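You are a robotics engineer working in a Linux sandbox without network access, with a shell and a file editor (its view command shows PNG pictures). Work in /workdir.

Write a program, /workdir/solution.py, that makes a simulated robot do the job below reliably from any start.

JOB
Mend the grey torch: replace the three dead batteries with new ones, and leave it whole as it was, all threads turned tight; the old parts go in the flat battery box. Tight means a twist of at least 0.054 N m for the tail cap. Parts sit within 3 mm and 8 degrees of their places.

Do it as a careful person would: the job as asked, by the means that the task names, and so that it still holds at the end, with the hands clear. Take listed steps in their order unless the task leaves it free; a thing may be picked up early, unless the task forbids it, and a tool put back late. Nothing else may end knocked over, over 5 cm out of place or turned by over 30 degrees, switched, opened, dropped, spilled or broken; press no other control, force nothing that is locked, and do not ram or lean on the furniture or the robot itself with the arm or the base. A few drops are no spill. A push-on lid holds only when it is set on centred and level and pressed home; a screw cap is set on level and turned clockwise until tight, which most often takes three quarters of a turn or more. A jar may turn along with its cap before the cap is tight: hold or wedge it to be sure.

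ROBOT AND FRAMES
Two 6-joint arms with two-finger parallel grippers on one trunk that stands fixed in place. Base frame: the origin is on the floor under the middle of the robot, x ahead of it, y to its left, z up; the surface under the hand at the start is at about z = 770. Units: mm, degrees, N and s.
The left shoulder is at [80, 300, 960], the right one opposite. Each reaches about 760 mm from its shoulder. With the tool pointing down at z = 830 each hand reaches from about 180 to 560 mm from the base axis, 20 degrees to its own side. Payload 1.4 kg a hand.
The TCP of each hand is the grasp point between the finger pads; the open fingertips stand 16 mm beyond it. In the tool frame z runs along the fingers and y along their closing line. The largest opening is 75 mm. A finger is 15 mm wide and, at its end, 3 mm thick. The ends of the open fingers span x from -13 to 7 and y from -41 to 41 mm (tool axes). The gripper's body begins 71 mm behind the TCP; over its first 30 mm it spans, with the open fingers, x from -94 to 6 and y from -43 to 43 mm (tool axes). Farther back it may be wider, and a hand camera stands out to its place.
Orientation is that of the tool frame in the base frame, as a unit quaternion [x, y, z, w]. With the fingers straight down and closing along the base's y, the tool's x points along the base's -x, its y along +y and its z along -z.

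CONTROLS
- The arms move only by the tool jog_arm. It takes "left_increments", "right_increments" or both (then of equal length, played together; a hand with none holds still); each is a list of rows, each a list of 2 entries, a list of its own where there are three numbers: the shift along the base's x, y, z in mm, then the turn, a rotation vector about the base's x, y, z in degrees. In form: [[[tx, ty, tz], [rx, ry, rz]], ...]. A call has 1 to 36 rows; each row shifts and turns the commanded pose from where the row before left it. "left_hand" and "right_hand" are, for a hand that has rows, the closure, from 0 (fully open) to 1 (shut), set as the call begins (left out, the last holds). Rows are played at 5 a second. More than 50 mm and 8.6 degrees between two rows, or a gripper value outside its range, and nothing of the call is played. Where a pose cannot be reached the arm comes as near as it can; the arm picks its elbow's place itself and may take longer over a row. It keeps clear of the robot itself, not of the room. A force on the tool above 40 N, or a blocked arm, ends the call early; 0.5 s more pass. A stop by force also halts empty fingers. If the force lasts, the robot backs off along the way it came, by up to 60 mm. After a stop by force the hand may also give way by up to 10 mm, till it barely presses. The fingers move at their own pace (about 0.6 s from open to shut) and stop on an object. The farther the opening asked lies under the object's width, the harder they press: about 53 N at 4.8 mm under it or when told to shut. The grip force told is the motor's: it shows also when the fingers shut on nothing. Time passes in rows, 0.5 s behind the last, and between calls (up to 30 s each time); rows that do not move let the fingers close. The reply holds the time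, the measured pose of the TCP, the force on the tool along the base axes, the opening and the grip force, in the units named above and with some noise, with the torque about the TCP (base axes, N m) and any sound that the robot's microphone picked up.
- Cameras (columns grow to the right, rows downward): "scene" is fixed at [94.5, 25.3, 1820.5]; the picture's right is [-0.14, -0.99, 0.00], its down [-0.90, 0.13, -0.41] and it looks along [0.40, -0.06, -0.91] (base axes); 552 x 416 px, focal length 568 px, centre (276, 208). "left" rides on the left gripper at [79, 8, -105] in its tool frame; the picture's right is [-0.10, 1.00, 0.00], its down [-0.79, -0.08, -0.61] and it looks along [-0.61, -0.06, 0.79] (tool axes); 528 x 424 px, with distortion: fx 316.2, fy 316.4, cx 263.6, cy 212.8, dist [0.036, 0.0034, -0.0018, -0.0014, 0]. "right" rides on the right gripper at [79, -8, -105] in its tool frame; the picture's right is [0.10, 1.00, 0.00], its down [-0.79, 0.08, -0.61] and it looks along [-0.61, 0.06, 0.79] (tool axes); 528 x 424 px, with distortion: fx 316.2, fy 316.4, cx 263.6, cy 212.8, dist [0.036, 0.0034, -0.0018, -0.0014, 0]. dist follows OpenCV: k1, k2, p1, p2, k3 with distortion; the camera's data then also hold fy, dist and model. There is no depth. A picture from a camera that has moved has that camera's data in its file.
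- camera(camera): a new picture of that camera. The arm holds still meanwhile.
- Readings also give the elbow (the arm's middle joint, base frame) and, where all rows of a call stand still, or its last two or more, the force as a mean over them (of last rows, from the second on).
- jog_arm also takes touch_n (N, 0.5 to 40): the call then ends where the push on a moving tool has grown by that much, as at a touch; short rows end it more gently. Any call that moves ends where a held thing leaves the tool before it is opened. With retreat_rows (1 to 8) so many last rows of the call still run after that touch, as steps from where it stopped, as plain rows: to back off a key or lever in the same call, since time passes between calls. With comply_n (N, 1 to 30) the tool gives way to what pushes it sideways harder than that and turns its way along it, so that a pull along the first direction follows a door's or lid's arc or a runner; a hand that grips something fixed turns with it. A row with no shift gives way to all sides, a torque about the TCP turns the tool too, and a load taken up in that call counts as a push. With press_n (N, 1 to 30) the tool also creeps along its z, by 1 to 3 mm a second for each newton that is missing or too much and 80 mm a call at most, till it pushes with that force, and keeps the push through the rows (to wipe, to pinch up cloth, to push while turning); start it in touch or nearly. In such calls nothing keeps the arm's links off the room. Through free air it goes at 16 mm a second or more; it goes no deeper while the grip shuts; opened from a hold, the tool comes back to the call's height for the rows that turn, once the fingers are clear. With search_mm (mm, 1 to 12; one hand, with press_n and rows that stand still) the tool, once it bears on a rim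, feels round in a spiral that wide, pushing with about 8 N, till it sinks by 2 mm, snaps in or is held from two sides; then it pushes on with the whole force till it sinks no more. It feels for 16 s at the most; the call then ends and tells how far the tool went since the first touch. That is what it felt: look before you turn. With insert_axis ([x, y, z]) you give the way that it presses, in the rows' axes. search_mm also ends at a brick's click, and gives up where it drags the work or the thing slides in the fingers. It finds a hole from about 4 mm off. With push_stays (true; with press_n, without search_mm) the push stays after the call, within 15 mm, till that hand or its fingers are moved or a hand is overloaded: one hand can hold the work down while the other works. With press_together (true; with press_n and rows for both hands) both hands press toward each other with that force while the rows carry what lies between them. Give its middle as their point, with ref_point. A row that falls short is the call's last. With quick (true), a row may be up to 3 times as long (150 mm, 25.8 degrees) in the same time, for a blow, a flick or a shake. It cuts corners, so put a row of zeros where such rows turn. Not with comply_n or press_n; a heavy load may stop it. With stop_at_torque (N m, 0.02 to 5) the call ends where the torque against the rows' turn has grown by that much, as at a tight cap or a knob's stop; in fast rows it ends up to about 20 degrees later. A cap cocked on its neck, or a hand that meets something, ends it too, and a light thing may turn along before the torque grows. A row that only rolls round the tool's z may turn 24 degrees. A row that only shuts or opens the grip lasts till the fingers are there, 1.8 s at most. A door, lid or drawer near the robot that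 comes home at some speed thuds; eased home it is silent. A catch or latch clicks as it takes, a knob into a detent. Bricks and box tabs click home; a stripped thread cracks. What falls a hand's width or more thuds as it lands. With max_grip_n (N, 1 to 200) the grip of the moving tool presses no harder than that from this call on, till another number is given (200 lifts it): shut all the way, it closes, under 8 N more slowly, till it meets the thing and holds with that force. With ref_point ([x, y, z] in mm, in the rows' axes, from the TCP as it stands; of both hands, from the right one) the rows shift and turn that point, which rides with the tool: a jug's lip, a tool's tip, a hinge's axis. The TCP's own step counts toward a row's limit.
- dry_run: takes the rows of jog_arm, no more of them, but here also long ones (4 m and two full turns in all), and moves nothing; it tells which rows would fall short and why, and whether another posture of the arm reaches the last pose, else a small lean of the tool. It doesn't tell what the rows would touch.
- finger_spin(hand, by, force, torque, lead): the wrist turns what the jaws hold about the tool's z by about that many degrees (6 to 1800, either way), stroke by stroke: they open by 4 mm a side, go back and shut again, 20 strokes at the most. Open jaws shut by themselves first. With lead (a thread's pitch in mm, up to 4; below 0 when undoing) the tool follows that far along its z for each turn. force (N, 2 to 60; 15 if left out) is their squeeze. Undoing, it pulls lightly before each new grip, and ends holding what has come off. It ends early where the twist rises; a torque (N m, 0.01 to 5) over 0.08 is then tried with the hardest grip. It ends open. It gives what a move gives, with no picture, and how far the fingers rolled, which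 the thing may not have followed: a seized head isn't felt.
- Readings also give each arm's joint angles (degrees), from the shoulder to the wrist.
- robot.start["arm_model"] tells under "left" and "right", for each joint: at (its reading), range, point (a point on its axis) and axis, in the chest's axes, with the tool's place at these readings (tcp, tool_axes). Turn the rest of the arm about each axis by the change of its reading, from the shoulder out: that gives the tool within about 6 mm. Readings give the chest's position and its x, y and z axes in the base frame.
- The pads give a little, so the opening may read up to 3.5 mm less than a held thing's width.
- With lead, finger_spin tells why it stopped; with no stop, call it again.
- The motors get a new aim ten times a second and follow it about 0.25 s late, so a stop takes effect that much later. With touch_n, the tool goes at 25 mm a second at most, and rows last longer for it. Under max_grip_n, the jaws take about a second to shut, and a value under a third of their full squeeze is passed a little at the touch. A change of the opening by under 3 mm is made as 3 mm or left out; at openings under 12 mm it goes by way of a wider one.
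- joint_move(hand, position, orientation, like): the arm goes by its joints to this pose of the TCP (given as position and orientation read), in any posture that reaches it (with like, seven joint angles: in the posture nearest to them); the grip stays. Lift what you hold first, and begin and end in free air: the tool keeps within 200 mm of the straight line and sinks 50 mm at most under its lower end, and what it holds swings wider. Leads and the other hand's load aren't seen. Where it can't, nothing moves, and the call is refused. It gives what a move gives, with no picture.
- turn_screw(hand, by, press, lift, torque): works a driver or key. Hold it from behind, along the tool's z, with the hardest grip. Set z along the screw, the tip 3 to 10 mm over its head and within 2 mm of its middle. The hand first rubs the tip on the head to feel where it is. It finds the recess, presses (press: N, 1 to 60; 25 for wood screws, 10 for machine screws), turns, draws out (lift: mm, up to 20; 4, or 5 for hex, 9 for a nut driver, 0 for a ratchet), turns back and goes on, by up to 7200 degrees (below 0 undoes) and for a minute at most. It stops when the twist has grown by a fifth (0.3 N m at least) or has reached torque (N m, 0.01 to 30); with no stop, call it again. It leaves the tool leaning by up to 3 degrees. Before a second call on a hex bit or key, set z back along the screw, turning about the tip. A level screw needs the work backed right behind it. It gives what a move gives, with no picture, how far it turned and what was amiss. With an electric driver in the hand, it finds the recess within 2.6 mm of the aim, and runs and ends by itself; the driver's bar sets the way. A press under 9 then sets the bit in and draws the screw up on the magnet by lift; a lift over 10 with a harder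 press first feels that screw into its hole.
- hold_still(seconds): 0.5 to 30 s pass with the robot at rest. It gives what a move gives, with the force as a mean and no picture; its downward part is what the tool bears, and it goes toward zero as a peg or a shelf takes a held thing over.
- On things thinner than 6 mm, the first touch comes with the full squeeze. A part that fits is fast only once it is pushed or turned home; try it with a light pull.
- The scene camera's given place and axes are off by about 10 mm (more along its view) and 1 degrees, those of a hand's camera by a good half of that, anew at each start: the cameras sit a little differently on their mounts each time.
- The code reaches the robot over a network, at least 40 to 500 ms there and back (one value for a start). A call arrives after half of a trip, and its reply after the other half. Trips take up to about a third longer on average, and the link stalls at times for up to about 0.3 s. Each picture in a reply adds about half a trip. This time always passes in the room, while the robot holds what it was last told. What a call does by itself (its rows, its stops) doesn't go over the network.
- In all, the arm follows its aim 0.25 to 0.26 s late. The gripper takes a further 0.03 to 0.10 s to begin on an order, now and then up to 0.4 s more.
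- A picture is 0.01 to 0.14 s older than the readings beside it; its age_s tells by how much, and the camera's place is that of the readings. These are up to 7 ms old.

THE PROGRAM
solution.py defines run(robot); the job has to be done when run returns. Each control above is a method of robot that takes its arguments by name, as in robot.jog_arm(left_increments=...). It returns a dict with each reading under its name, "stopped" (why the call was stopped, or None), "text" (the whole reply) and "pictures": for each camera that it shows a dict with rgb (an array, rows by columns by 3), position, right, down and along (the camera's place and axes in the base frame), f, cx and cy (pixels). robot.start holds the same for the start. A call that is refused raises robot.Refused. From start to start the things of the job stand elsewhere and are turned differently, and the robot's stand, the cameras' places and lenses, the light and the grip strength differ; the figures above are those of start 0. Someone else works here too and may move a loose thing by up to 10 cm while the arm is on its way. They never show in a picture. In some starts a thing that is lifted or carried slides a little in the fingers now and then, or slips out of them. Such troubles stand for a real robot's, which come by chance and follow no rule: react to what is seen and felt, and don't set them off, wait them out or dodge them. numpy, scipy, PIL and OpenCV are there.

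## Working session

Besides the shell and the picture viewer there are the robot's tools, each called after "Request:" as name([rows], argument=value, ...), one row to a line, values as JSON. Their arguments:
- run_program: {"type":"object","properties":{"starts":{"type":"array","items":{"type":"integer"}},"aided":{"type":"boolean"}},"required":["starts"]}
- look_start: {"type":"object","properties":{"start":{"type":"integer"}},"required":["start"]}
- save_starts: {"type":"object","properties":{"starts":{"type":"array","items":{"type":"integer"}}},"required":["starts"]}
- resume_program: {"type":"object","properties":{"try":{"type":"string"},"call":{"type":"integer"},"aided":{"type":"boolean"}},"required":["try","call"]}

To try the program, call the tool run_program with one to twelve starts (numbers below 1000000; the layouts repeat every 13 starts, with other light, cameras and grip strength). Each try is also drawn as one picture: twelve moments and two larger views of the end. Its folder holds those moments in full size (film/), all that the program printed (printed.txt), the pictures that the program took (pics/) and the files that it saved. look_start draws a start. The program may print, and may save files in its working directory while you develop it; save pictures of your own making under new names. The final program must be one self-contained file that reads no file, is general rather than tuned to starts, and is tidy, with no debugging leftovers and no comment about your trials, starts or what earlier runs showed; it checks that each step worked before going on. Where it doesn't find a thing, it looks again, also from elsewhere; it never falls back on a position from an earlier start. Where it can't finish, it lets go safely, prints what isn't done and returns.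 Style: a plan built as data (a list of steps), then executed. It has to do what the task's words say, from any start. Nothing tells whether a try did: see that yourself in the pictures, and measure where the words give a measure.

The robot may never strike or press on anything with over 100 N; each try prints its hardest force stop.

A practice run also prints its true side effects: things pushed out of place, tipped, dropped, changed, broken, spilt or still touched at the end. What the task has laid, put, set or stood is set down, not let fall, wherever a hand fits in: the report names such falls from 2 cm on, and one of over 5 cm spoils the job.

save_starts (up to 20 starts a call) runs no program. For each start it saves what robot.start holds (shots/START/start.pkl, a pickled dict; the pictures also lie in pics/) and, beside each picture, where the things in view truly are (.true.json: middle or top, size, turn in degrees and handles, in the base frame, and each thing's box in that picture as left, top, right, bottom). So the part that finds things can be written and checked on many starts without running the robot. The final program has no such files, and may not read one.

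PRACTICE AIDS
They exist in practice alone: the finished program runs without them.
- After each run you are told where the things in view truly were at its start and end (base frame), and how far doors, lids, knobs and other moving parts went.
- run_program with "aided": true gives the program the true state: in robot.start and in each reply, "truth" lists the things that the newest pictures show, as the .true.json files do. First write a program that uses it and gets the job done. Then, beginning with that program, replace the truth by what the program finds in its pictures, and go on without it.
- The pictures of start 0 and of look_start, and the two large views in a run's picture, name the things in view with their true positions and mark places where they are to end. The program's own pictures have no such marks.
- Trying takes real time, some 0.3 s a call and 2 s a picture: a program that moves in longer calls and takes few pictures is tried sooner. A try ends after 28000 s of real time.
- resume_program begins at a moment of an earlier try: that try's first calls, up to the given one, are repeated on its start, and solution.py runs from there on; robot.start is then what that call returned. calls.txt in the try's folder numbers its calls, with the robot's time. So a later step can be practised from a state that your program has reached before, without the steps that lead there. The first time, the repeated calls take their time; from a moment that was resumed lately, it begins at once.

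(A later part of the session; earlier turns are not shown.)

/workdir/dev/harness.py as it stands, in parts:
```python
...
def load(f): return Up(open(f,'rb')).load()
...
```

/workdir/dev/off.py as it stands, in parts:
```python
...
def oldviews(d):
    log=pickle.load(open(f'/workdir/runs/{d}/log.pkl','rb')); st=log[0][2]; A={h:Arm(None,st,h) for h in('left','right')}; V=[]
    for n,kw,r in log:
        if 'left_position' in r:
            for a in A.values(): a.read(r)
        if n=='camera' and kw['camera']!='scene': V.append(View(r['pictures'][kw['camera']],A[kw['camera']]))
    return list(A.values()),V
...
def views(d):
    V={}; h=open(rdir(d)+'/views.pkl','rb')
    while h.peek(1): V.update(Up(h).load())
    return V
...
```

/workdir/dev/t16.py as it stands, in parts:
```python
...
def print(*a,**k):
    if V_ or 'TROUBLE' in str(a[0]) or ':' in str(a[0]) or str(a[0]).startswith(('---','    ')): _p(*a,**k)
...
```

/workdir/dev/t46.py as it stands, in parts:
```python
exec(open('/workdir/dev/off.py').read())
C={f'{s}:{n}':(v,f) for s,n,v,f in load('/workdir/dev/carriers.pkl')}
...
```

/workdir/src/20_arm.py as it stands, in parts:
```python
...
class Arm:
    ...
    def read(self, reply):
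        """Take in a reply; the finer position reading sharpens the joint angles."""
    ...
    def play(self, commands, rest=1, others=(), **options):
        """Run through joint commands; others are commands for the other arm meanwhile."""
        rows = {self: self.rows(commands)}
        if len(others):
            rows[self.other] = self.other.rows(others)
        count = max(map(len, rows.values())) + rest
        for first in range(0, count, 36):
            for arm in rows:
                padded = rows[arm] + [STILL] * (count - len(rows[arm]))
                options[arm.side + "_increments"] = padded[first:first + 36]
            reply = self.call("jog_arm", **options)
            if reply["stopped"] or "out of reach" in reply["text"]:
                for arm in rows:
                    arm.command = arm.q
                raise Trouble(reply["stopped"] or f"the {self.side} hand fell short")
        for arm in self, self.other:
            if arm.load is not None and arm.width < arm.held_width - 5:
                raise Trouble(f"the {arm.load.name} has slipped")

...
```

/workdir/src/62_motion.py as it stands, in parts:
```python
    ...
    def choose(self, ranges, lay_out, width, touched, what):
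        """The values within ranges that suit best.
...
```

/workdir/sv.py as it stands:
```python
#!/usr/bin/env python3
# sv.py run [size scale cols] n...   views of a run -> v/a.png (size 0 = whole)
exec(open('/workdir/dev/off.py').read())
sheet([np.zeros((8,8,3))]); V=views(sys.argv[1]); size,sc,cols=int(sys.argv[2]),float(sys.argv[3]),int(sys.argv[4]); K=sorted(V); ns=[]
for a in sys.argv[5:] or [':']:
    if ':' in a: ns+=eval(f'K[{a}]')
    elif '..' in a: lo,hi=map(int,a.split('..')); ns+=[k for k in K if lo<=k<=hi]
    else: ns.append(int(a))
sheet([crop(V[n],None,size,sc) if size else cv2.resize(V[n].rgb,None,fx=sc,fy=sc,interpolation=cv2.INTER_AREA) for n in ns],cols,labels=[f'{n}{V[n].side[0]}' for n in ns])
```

View /workdir/v/a.png

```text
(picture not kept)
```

```bash
cd /workdir; cat dev/off.py; cat > dev/t55.py <<'E'
exec(open('/workdir/dev/off.py').read())
L=load('/workdir/runs/044_start25/log.pkl')
for n,name,kw,r in L:
    if 446<=n<=487 and name=='jog_arm': print(n,[k for k in kw],np.round(r['left_wrist_force']),np.round(r['right_wrist_force']),np.round(np.subtract(r['left_position'],r['right_position']),1),np.round(r['right_position']))
V=views('033_start3'); v=V[max(V)]
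for t in v.truth:
    if 'batter' in t['name'] or 'carrier' in t['name'] or 'spring' in t['name']: print(t)
E
python3 dev/t55.py | sed 's/_increments//g; s/  */ /g'
```

```text
# offline access to the solution's source
import glob,pickle,sys,time,os,json
exec(''.join(open(f).read() for f in sorted(glob.glob('/workdir/src/*.py'))))
np.set_printoptions(precision=2,suppress=True,linewidth=200)
def oldviews(d):
    log=pickle.load(open(f'/workdir/runs/{d}/log.pkl','rb')); st=log[0][2]; A={h:Arm(None,st,h) for h in('left','right')}; V=[]
    for n,kw,r in log:
        if 'left_position' in r:
            for a in A.values(): a.read(r)
        if n=='camera' and kw['camera']!='scene': V.append(View(r['pictures'][kw['camera']],A[kw['camera']]))
    return list(A.values()),V
exec(open('/workdir/dev/harness.py').read())
def rdir(d): return sorted(glob.glob('/workdir/runs/'+('*' if d=='last' else d+'*' if len(d)==3 else d)))[-1]
def views(d):
    V={}; h=open(rdir(d)+'/views.pkl','rb')
    while h.peek(1): V.update(Up(h).load())
    return V
def state(d,n=None):
    d=rdir(d).split('/')[-1]
    fs=sorted(glob.glob(f'/workdir/runs/{d}/state_*.pkl'),key=lambda f:int(f.split('_')[-1][:-4])); return refresh(load(fs[-1] if n is None else f'/workdir/runs/{d}/state_{n}.pkl'))
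def sheet(ims,cols=3,out='a',labels=None,gam=.6):
    h=max(i.shape[0] for i in ims); w=max(i.shape[1] for i in ims); W=np.zeros((h*-(-len(ims)//cols),w*min(cols,len(ims)),3),np.uint8)
    for k,i in enumerate(ims):
        i=np.ascontiguousarray((255*(np.clip(i if i.ndim==3 else np.dstack([i]*3),0,255)/255)**gam).astype(np.uint8))
        if labels is not None: cv2.putText(i,str(labels[k]),(2,12),0,.45,(255,255,0))
        W[h*(k//cols):,w*(k%cols):][:i.shape[0],:i.shape[1]]=i
    cv2.imwrite(f'/workdir/v/{out}.png',W[:,:,::-1])
def crop(v,at=None,size=180,sc=2,pts=(),im=None):
    c=v.project(v.tool[:3,3] if at is None else np.array(at,float)); o=np.round(c-size/2)
    i=cv2.warpAffine(v.rgb if im is None else im,np.array([[sc,0,-o[0]*sc],[0,sc,-o[1]*sc]],float),(int(size*sc),)*2,flags=cv2.INTER_CUBIC)
    for P,col in zip(pts,((0,255,0),(0,255,255),(255,0,255),(255,255,0))*9):
        for p in (v.project(np.reshape(P,(-1,3)))-o)*sc: cv2.circle(i,tuple(int(x) for x in np.round(p)),1,col,-1) if np.size(P)<30 else cv2.circle(i,tuple(int(x) for x in np.round(p)),0,col,-1)
    return i
def plot(*ys,w=500,h=300,x=None,step=None):
    im=np.full((h,w,3),255,np.uint8); lo,hi=min(np.min(y) for y in ys),max(np.max(y) for y in ys)+1e-9
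    Y=lambda y:h-8-(np.array(y)-lo)/(hi-lo)*(h-16); step=step or 10**np.round(np.log10((hi-lo)/5))
    for g in np.arange(np.ceil(lo/step),hi/step)*step: cv2.line(im,(0,int(Y(g))),(w,int(Y(g))),(215,)*3); cv2.putText(im,f'{g:.4g}',(0,int(Y(g))),0,.35,(0,0,0))
    for y,c in zip(ys,((255,0,0),(0,0,255),(0,150,0),(200,0,200),(0,170,170),(0,0,0))*9):
        X=np.arange(len(y)) if x is None else np.array(x); P=np.c_[(X-X.min())/np.ptp(X)*(w-40)+35,Y(y)]; cv2.polylines(im,[(P*16).astype(np.int32)],False,c,1,cv2.LINE_AA,4)
    return im
def cyl(c,ax,r,hs,step=6):
    F=frame(c,ax,[.1,.2,1]); return carry(F,[r*heading(a)+h*EZ for a in range(0,360,step) for h in hs])
def over(shape,T,v,size=140,sc=3.5): return crop(v,T[:3,3],size,sc,[Outline(shape,T,v,2).points])
446 ['left'] [-1. 0. -0.] [ 4. -1. -3.] [-11.9 15.2 25.1] [276. -34. 908.]
447 ['left'] [1. 1. 3.] [ 5. -1. -2.] [-15.4 13.1 28.2] [277. -35. 904.]
448 ['left', 'right'] [1. 5. 5.] [ 4. -5. -7.] [-15.3 10.6 26.3] [276. -33. 906.]
449 ['left', 'right'] [-1. 1. -1.] [-1. -0. -2.] [-15.2 11.3 28.2] [277. -33. 905.]
451 ['max_grip_n', 'left_hand', 'left'] [0. 1. 1.] [-1. -0. -1.] [-14.7 11.5 27.9] [276. -34. 905.]
452 ['left'] [ 1. -2. -2.] [-1. 0. -1.] [-17.7 21.6 37.6] [276. -33. 905.]
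453 ['max_grip_n', 'left_hand', 'left'] [-1. -1. -2.] [-1. -1. -1.] [-18.1 21.8 37.2] [276. -33. 905.]
454 ['left'] [ 2. -4. 0.] [-1. 0. -0.] [-23. 22.2 26.7] [276. -33. 905.]
455 ['left'] [-0. 4. -1.] [-2. 0. -2.] [-21.6 18.1 23.7] [276. -33. 905.]
456 ['left'] [ 0. 2. -1.] [ 0. -1. -1.] [-22. 17.7 23.7] [276. -33. 905.]
457 ['left'] [-1. 2. 1.] [-0. 1. -0.] [-22.2 17.5 23.5] [276. -33. 905.]
458 ['left'] [ 0. 1. -2.] [-0. -0. -1.] [-22.8 17.5 23.5] [276. -33. 905.]
459 ['left', 'right'] [0. 3. 3.] [ 0. -3. -4.] [-25.7 10.8 16.5] [275. -29. 912.]
460 ['left', 'right'] [-0. 11. 7.] [ 6. -12. -10.] [-22.8 9.8 14.9] [273. -27. 914.]
461 ['left', 'right'] [-1. 2. 1.] [-3. -0. -1.] [-25.2 10.2 17.4] [274. -29. 912.]
462 ['left'] [ 1. -4. -0.] [-4. -1. 1.] [-28.1 29.3 30.2] [273. -29. 913.]
464 ['left'] [-0. -2. -2.] [-4. -0. 0.] [-32.7 42.1 33.8] [273. -29. 913.]
465 ['max_grip_n', 'left_hand', 'left'] [-1. -2. -1.] [-3. -0. 1.] [-32.7 42.1 33.9] [273. -29. 913.]
466 ['left'] [0. 2. 3.] [-3. 0. 0.] [-29.9 20.4 29.5] [273. -29. 913.]
467 ['left'] [1. 1. 1.] [-3. -1. 0.] [-31.1 19.5 29.5] [273. -29. 913.]
468 ['left'] [ 1. -1. -2.] [-3. -0. -0.] [-31.9 20.8 27.5] [273. -28. 913.]
469 ['left'] [-1. 3. 1.] [-3. -0. -0.] [-32.5 15.3 24.9] [273. -28. 913.]
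470 ['left', 'right'] [0. 4. 3.] [ 5. -7. -7.] [-31.6 8.9 18.2] [271. -24. 920.]
471 ['left', 'right'] [ 0. 14. 9.] [ 5. -17. -12.] [-22.7 9.5 12.7] [265. -23. 924.]
472 ['left', 'right'] [-0. 2. 2.] [-5. -1. -0.] [-20.3 14.1 17. ] [265. -24. 922.]
473 ['left'] [ 0. -3. 0.] [-4. -1. 1.] [-25.1 34.7 29.1] [264. -24. 923.]
475 ['left'] [-2. -1. -3.] [-3. 0. 0.] [-29.7 45.6 35.8] [264. -24. 923.]
476 ['max_grip_n', 'left_hand', 'left'] [-0. -2. -4.] [-3. -0. 1.] [-29.6 45.5 35.8] [264. -24. 923.]
477 ['left'] [-1. 5. -1.] [-2. -1. 0.] [-28.7 17.6 29.2] [264. -24. 923.]
478 ['left'] [-1. 2. 0.] [-3. -0. 1.] [-30.6 16.9 28.1] [264. -24. 923.]
479 ['left'] [-2. 2. 0.] [-3. -0. -0.] [-29.9 17.5 27.8] [264. -24. 923.]
480 ['left'] [0. 3. 1.] [-3. 0. 0.] [-28.2 12.5 25. ] [264. -24. 923.]
481 ['left'] [-1. 2. -0.] [-3. 1. 0.] [-30.3 13.9 21.6] [265. -23. 923.]
482 ['left'] [-0. 0. 0.] [-3. 0. 0.] [-29.3 11.9 24.2] [265. -23. 923.]
483 ['left', 'right'] [1. 9. 6.] [ 4. -10. -8.] [-28.7 7.2 16.9] [264. -20. 930.]
484 ['left', 'right'] [ 1. 19. 12.] [ 5. -21. -15.] [-20.1 5.7 10.7] [255. -19. 935.]
485 ['left', 'right'] [-0. 5. 2.] [-4. -2. -1.] [-17.4 13. 14. ] [255. -23. 932.]
486 ['left'] [ 0. -3. -1.] [-3. 1. 0.] [-19.2 31.8 25.2] [253. -21. 934.]
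{'name': 'battery carrier', 'centre': [342.0, 50.0, 894.0], 'size': [24.0, 24.0, 54.0], 'yaw': 162.0, 'tilt': 132, 'foot_top_z': [863.0, 924.0]}
{'name': 'new white battery', 'centre': [387.0, 355.0, 798.0], 'size': [44.0, 10.0, 10.0], 'yaw': 147.0, 'tilt': 90, 'foot_top_z': [776.0, 820.0]}
{'name': 'new white battery', 'centre': [386.0, 310.0, 798.0], 'size': [44.0, 10.0, 10.0], 'yaw': 147.0, 'tilt': 90, 'foot_top_z': [776.0, 820.0]}
{'name': 'new white battery', 'centre': [336.0, 55.0, 898.0], 'size': [44.0, 10.0, 10.0], 'yaw': 36.0, 'tilt': 45, 'foot_top_z': [878.0, 917.0]}
{'name': 'dead battery', 'centre': [344.0, 105.0, 775.0], 'size': [44.0, 10.0, 10.0], 'yaw': -27.0, 'tilt': 0, 'foot_top_z': [770.0, 780.0]}
{'name': 'dead battery', 'centre': [346.0, 45.0, 896.0], 'size': [44.0, 10.0, 10.0], 'yaw': 36.0, 'tilt': 83, 'foot_top_z': [876.0, 915.0]}
{'name': 'grey torch carrier third contact spring', 'centre': [332.0, 34.0, 880.0], 'moves': 'slides', 'axis': [-0.61, -0.44, -0.66], 'now': 1.2, 'shut_open': [0.0, 3.0]}
{'name': 'grey torch carrier first contact spring', 'centre': [322.0, 42.0, 883.0], 'moves': 'slides', 'axis': [-0.61, -0.44, -0.66], 'now': 1.2, 'shut_open': [0.0, 3.0]}
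```

```bash
cd /workdir
cat src/50_room.py; python3 - <<'E'
import json,glob,numpy as np
for s in range(13):
    T=json.load(open(glob.glob(f'/workdir/shots/{s}/pics/*scene.true.json')[0])); T=T['things'] if isinstance(T,dict) else T
    b=[t for t in T if t['name']=='flat battery box'][0]; c=np.array(b.get('centre',b.get('top'))); d=c[:2]-[80,-300]
    print(s,c,'r',round(np.hypot(*d)),'yaw-out',round((b['yaw']-np.degrees(np.arctan2(d[1],d[0]))+90)%180-90),[(t['name'][:14],(np.array(t['centre'])-c).tolist(),round((t['yaw']-b['yaw']+90)%180-90)) for t in T if t is not b and 'centre' in t and np.hypot(*(np.array(t['centre'])-c)[:2])<45] if s<3 else '')
E
```

```text
# ---------------------------------------------------------------- the room

MAP_STEP = 4.0
MAP = grid(np.arange(140, 800, MAP_STEP), np.arange(-560, 560, MAP_STEP), [0]).reshape(165, -1, 3)
STAND = np.array([150.0, 68, 22])
BOX = np.array([95.0, 75, 42])
BOX_SHAPE = Block(BOX, "red")
CLUTTER_HEIGHT = 44
CARD = np.array([435.0, 100, 320])                          # with the prop behind it
CARD_LEAN = 27


def colour_map(views, height):
    """Lightness, redness and yellowness over the map, for what lies at a height."""
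    seen = [view.values(view.colour(), MAP + height * EZ) for view in views]
    return np.moveaxis(consensus(seen), -1, 0)


def opened(mask, size):
    return cv2.morphologyEx(mask.astype(np.uint8), cv2.MORPH_OPEN, np.ones((size, size))) > 0


def wooden(light, red, yellow):
    return (light > 0.3) & (red > 0) & (red + yellow > 0.17) & (yellow < 0.6)


def reddish(light, red, yellow):
    return (red > 0.2) & (yellow < 0.25)


def bright_red(light, red, yellow):
    return red > 0.45


def white(light, red, yellow):
    return (light > 0.5) & (np.abs(red) < 0.2) & (yellow < 0.08)


def olive(light, red, yellow):
    return (np.abs(cv2.GaussianBlur(red, (0, 0), 2) + 0.11) < 0.07) & (light < 1)


def power_symbol(light, red, yellow):
    """A small light mark with nothing as light all around it."""
    spots = []
    for radius in 6, 9, 13:
        ring = cv2.circle(np.zeros((2 * radius + 1,) * 2, np.uint8), (radius, radius), radius, 1)
        blurred = cv2.GaussianBlur(light, (0, 0), radius / 4)
        spots.append(blurred - cv2.dilate(blurred, ring))
    return np.clip(cv2.dilate(np.max(spots, 0) * (np.abs(red) < 0.25), np.ones((13, 13))) * 3, 0, 1)


def sightings(views, likeness, size, height, allowed=True, count=1):
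    """The places at a height where an oblong patch of a certain look stands out most, as
    poses with x along the patch, each with how well it matches (about 0 to 1)."""
    images = [np.float32(likeness(*cv2.split(view.colour()))) for view in views]
    seen = [view.values(image, MAP + height * EZ) for view, image in zip(views, images)]
    seen = np.nansum(seen, 0) / np.maximum(np.isfinite(seen).sum(0), min(len(views), 2.5))
    half = int(size[0] * 0.6 / MAP_STEP) + 4
    offsets = grid(*[np.arange(-half, half + 1) * MAP_STEP] * 2, [0]).reshape(2 * half + 1, -1, 3)
    yaws, matches = np.arange(0, 180, 180 if size[0] == size[1] else 4), []
    for yaw in yaws:
        out = (np.abs(offsets @ turn(yaw * EZ))[..., :2] - np.divide(size[:2], 2)).max(-1)
        rim, around = (out < 0) & (out > -14), (out > 1) & (out < 13)
        matches.append(cv2.filter2D(seen, -1, rim / rim.sum() - around / around.sum()))
    match, yaws, found = np.max(matches, 0) * allowed, yaws[np.argmax(matches, 0)], []
    for _ in range(count):
        best = np.unravel_index(match.argmax(), match.shape)
        found.append((pose(MAP[best] + height * EZ, turn(yaws[best] * EZ)), match[best]))
        match[norm(MAP - MAP[best]) < 20] = 0
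    return found


def box_distance(where, size, points):
    out = np.abs(carry(inv(where), points)) - np.divide(size, 2)
    return norm(np.maximum(out, 0)) + np.minimum(out.max(-1), 0)


class Room:
    """The table, and what stands on it besides the torch's parts and the cells."""

    def __init__(self, views):
        self.top = TABLE_Z - 2.5
        light, red, yellow = colour_map(views, self.top)
        bare = (light < 0.55) & (np.abs(red) < 0.17) & (np.abs(yellow) < 0.2)
        rows = opened(bare[:, 125:190].mean(1, keepdims=True) > 0.55, 13)
        self.edge = MAP[rows.argmax(), 0, 0]
        self.find_card((light > 0.85) & (np.abs(red) < 0.17) & (yellow < 0.08))
        self.stand = self.box = None
        self.find_stand(views)
        self.find_box(views)
        clutter = opened(~bare, 3) & (MAP[..., 0] > self.edge + 10)
        if self.stand is not None:
            clutter &= box_distance(self.stand, STAND, MAP + self.stand[2, 3] * EZ) > np.where(red > -0.17, 55, 0)
        self.clutter = MAP_STEP * cv2.distanceTransform(np.uint8(~clutter), cv2.DIST_L2, 5)

    def find_card(self, paper):
        paper = opened(paper & (MAP[..., 0] > self.edge + 150), 3)
        foot = MAP[paper.argmax(0), np.arange(paper.shape[1])][paper.any(0)]

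        def on_line(choice):
            point, yaw = choice
            return np.abs((foot - point) @ heading(yaw)) < 6

        line = max(itertools.product(foot[::4], range(-30, 31)), key=lambda c: on_line(c).sum())
        foot = foot[on_line(line)]
        foot = max((foot[np.abs(foot[:, 1] - y - 212) <= 212] for y in foot[:, 1]), key=len)
        corner = frame(foot[0] + self.top * EZ, EZ, foot[0] - foot[-1]) @ spin(-CARD_LEAN * EX)
        self.card = corner @ pose(CARD * [-0.49, 0.45, 0.47])

    def find_stand(self, views):
        [(where, match)] = sightings(views, wooden, STAND, self.top + STAND[2])
        print("stand", where[:3, 3], match)  #D
        self.stand = where if match > 0.5 else self.stand
        return match > 0.5

    def find_box(self, views):
        """The walls that face the cameras make the box seem nearer, until its edges are fitted."""
        [(where, match)] = sightings(views, reddish, BOX, self.top + BOX[2])
        views = [view for view in views if np.isfinite(view.values(view.tone, where[None, :3, 3])).all()]
        if match < 0.4 or not views:
            return False
        views = views[::len(views) // 8 + 1]
        away = np.mean([unit(where[:3, 3] - view.camera[:3, 3]) for view in views], 0) * (1 - EZ)
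        self.box, strength = fit_shape(BOX_SHAPE, moved(where, 20 * away), [7, 7, 1, 0, 0, 5], views)
        print("box", where[:3, 3], match, self.box[:3, 3], strength)  #D
        return True

    def distance(self, points):
        """How far points are from everything but the table top."""
        beside = sample(self.clutter, ((points - MAP[0, 0]) / MAP_STEP)[..., 1::-1])
        above = points[..., 2] - self.top - CLUTTER_HEIGHT
        gaps = [np.where(beside > 0, np.hypot(beside, np.maximum(above, 0)), above),
                box_distance(self.card, CARD, points),
                box_distance(pose([0, 0, 850]), [270, 900, 130], points)]
        gaps += [box_distance(back(where, size[2] / 2), size, points)
                 for where, size in ((self.stand, STAND), (self.box, BOX)) if where is not None]
        return np.min(gaps, 0)

    def before_card(self, points):
        spots = points * [1, 1, 0] + self.top * EZ
        across, behind, _ = np.moveaxis(carry(inv(self.card), spots), -1, 0)
        return (np.abs(across) > CARD[0] / 2) | (behind < -CARD[1] / 2)

    def leeway(self, points):
        """How much bare table there is around the spots under some points."""
        spots = points * [1, 1, 0] + (self.top + 5) * EZ
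        return np.minimum(self.distance(spots), spots[..., 0] - self.edge)

    def peril(self, points):
        """A cost for holding something high up, or not over bare table."""
        return (np.maximum(60 - self.leeway(points), 0) / 50 + (points[..., 2] - self.top) / 100
                + np.maximum(self.edge + 90 - points[..., 0], 0) / 50)


0 [ 659. -355.  773.] r 582 yaw-out -70 []Traceback (most recent call last):
  File "<stdin>", line 4, in <module>
IndexError: list index out of range
```

```bash
cd /workdir; python3 - <<'E'
import json,glob,numpy as np
for s in range(13):
    T=[]
    for f in glob.glob(f'/workdir/shots/{s}/pics/*.true.json'):
        t=json.load(open(f)); T+=t['things'] if isinstance(t,dict) else t
    b=[t for t in T if t['name']=='flat battery box']
    if not b: print(s); continue
    b=b[0]; c=np.array(b.get('centre',b.get('top'))); d=c[:2]-[80,-300]
    print(s,c,'r',round(np.hypot(*d)),'yaw-out',round((b['yaw']-np.degrees(np.arctan2(d[1],d[0]))+90)%180-90),{(t['name'][:14],tuple((np.array(t['centre'])-c).tolist()),tuple(t['size']),round((t['yaw']-b['yaw']+90)%180-90)) for t in T if t['name']!=b['name'] and 'centre' in t and np.hypot(*(np.array(t['centre'])-c)[:2])<45} if s<5 else '')
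E
./sv.py 044_start14 230 1.6 4 1125..1200
```

```text
0 [ 659. -355.  773.] r 582 yaw-out -70 set()
1
2 [ 498. -178.  791.] r 435 yaw-out -75 set()
3 [ 556. -125.  773.] r 507 yaw-out 83 set()
4 [ 533. -304.  791.] r 453 yaw-out -75 {('flat alkaline ', (0.0, 0.0, -2.0), (44.0, 10.0, 10.0), -27), ('flat alkaline ', (0.0, 0.0, 9.0), (44.0, 10.0, 10.0), -50), ('flat zinc carb', (0.0, 0.0, -12.0), (44.0, 10.0, 10.0), -30)}
5 [ 597. -340.  773.] r 519 yaw-out -85 
6
7
8 [ 521. -308.  773.] r 441 yaw-out -80 
9 [ 509. -355.  791.] r 433 yaw-out -82 
10
11
12 [ 514. -301.  773.] r 434 yaw-out -74 
```

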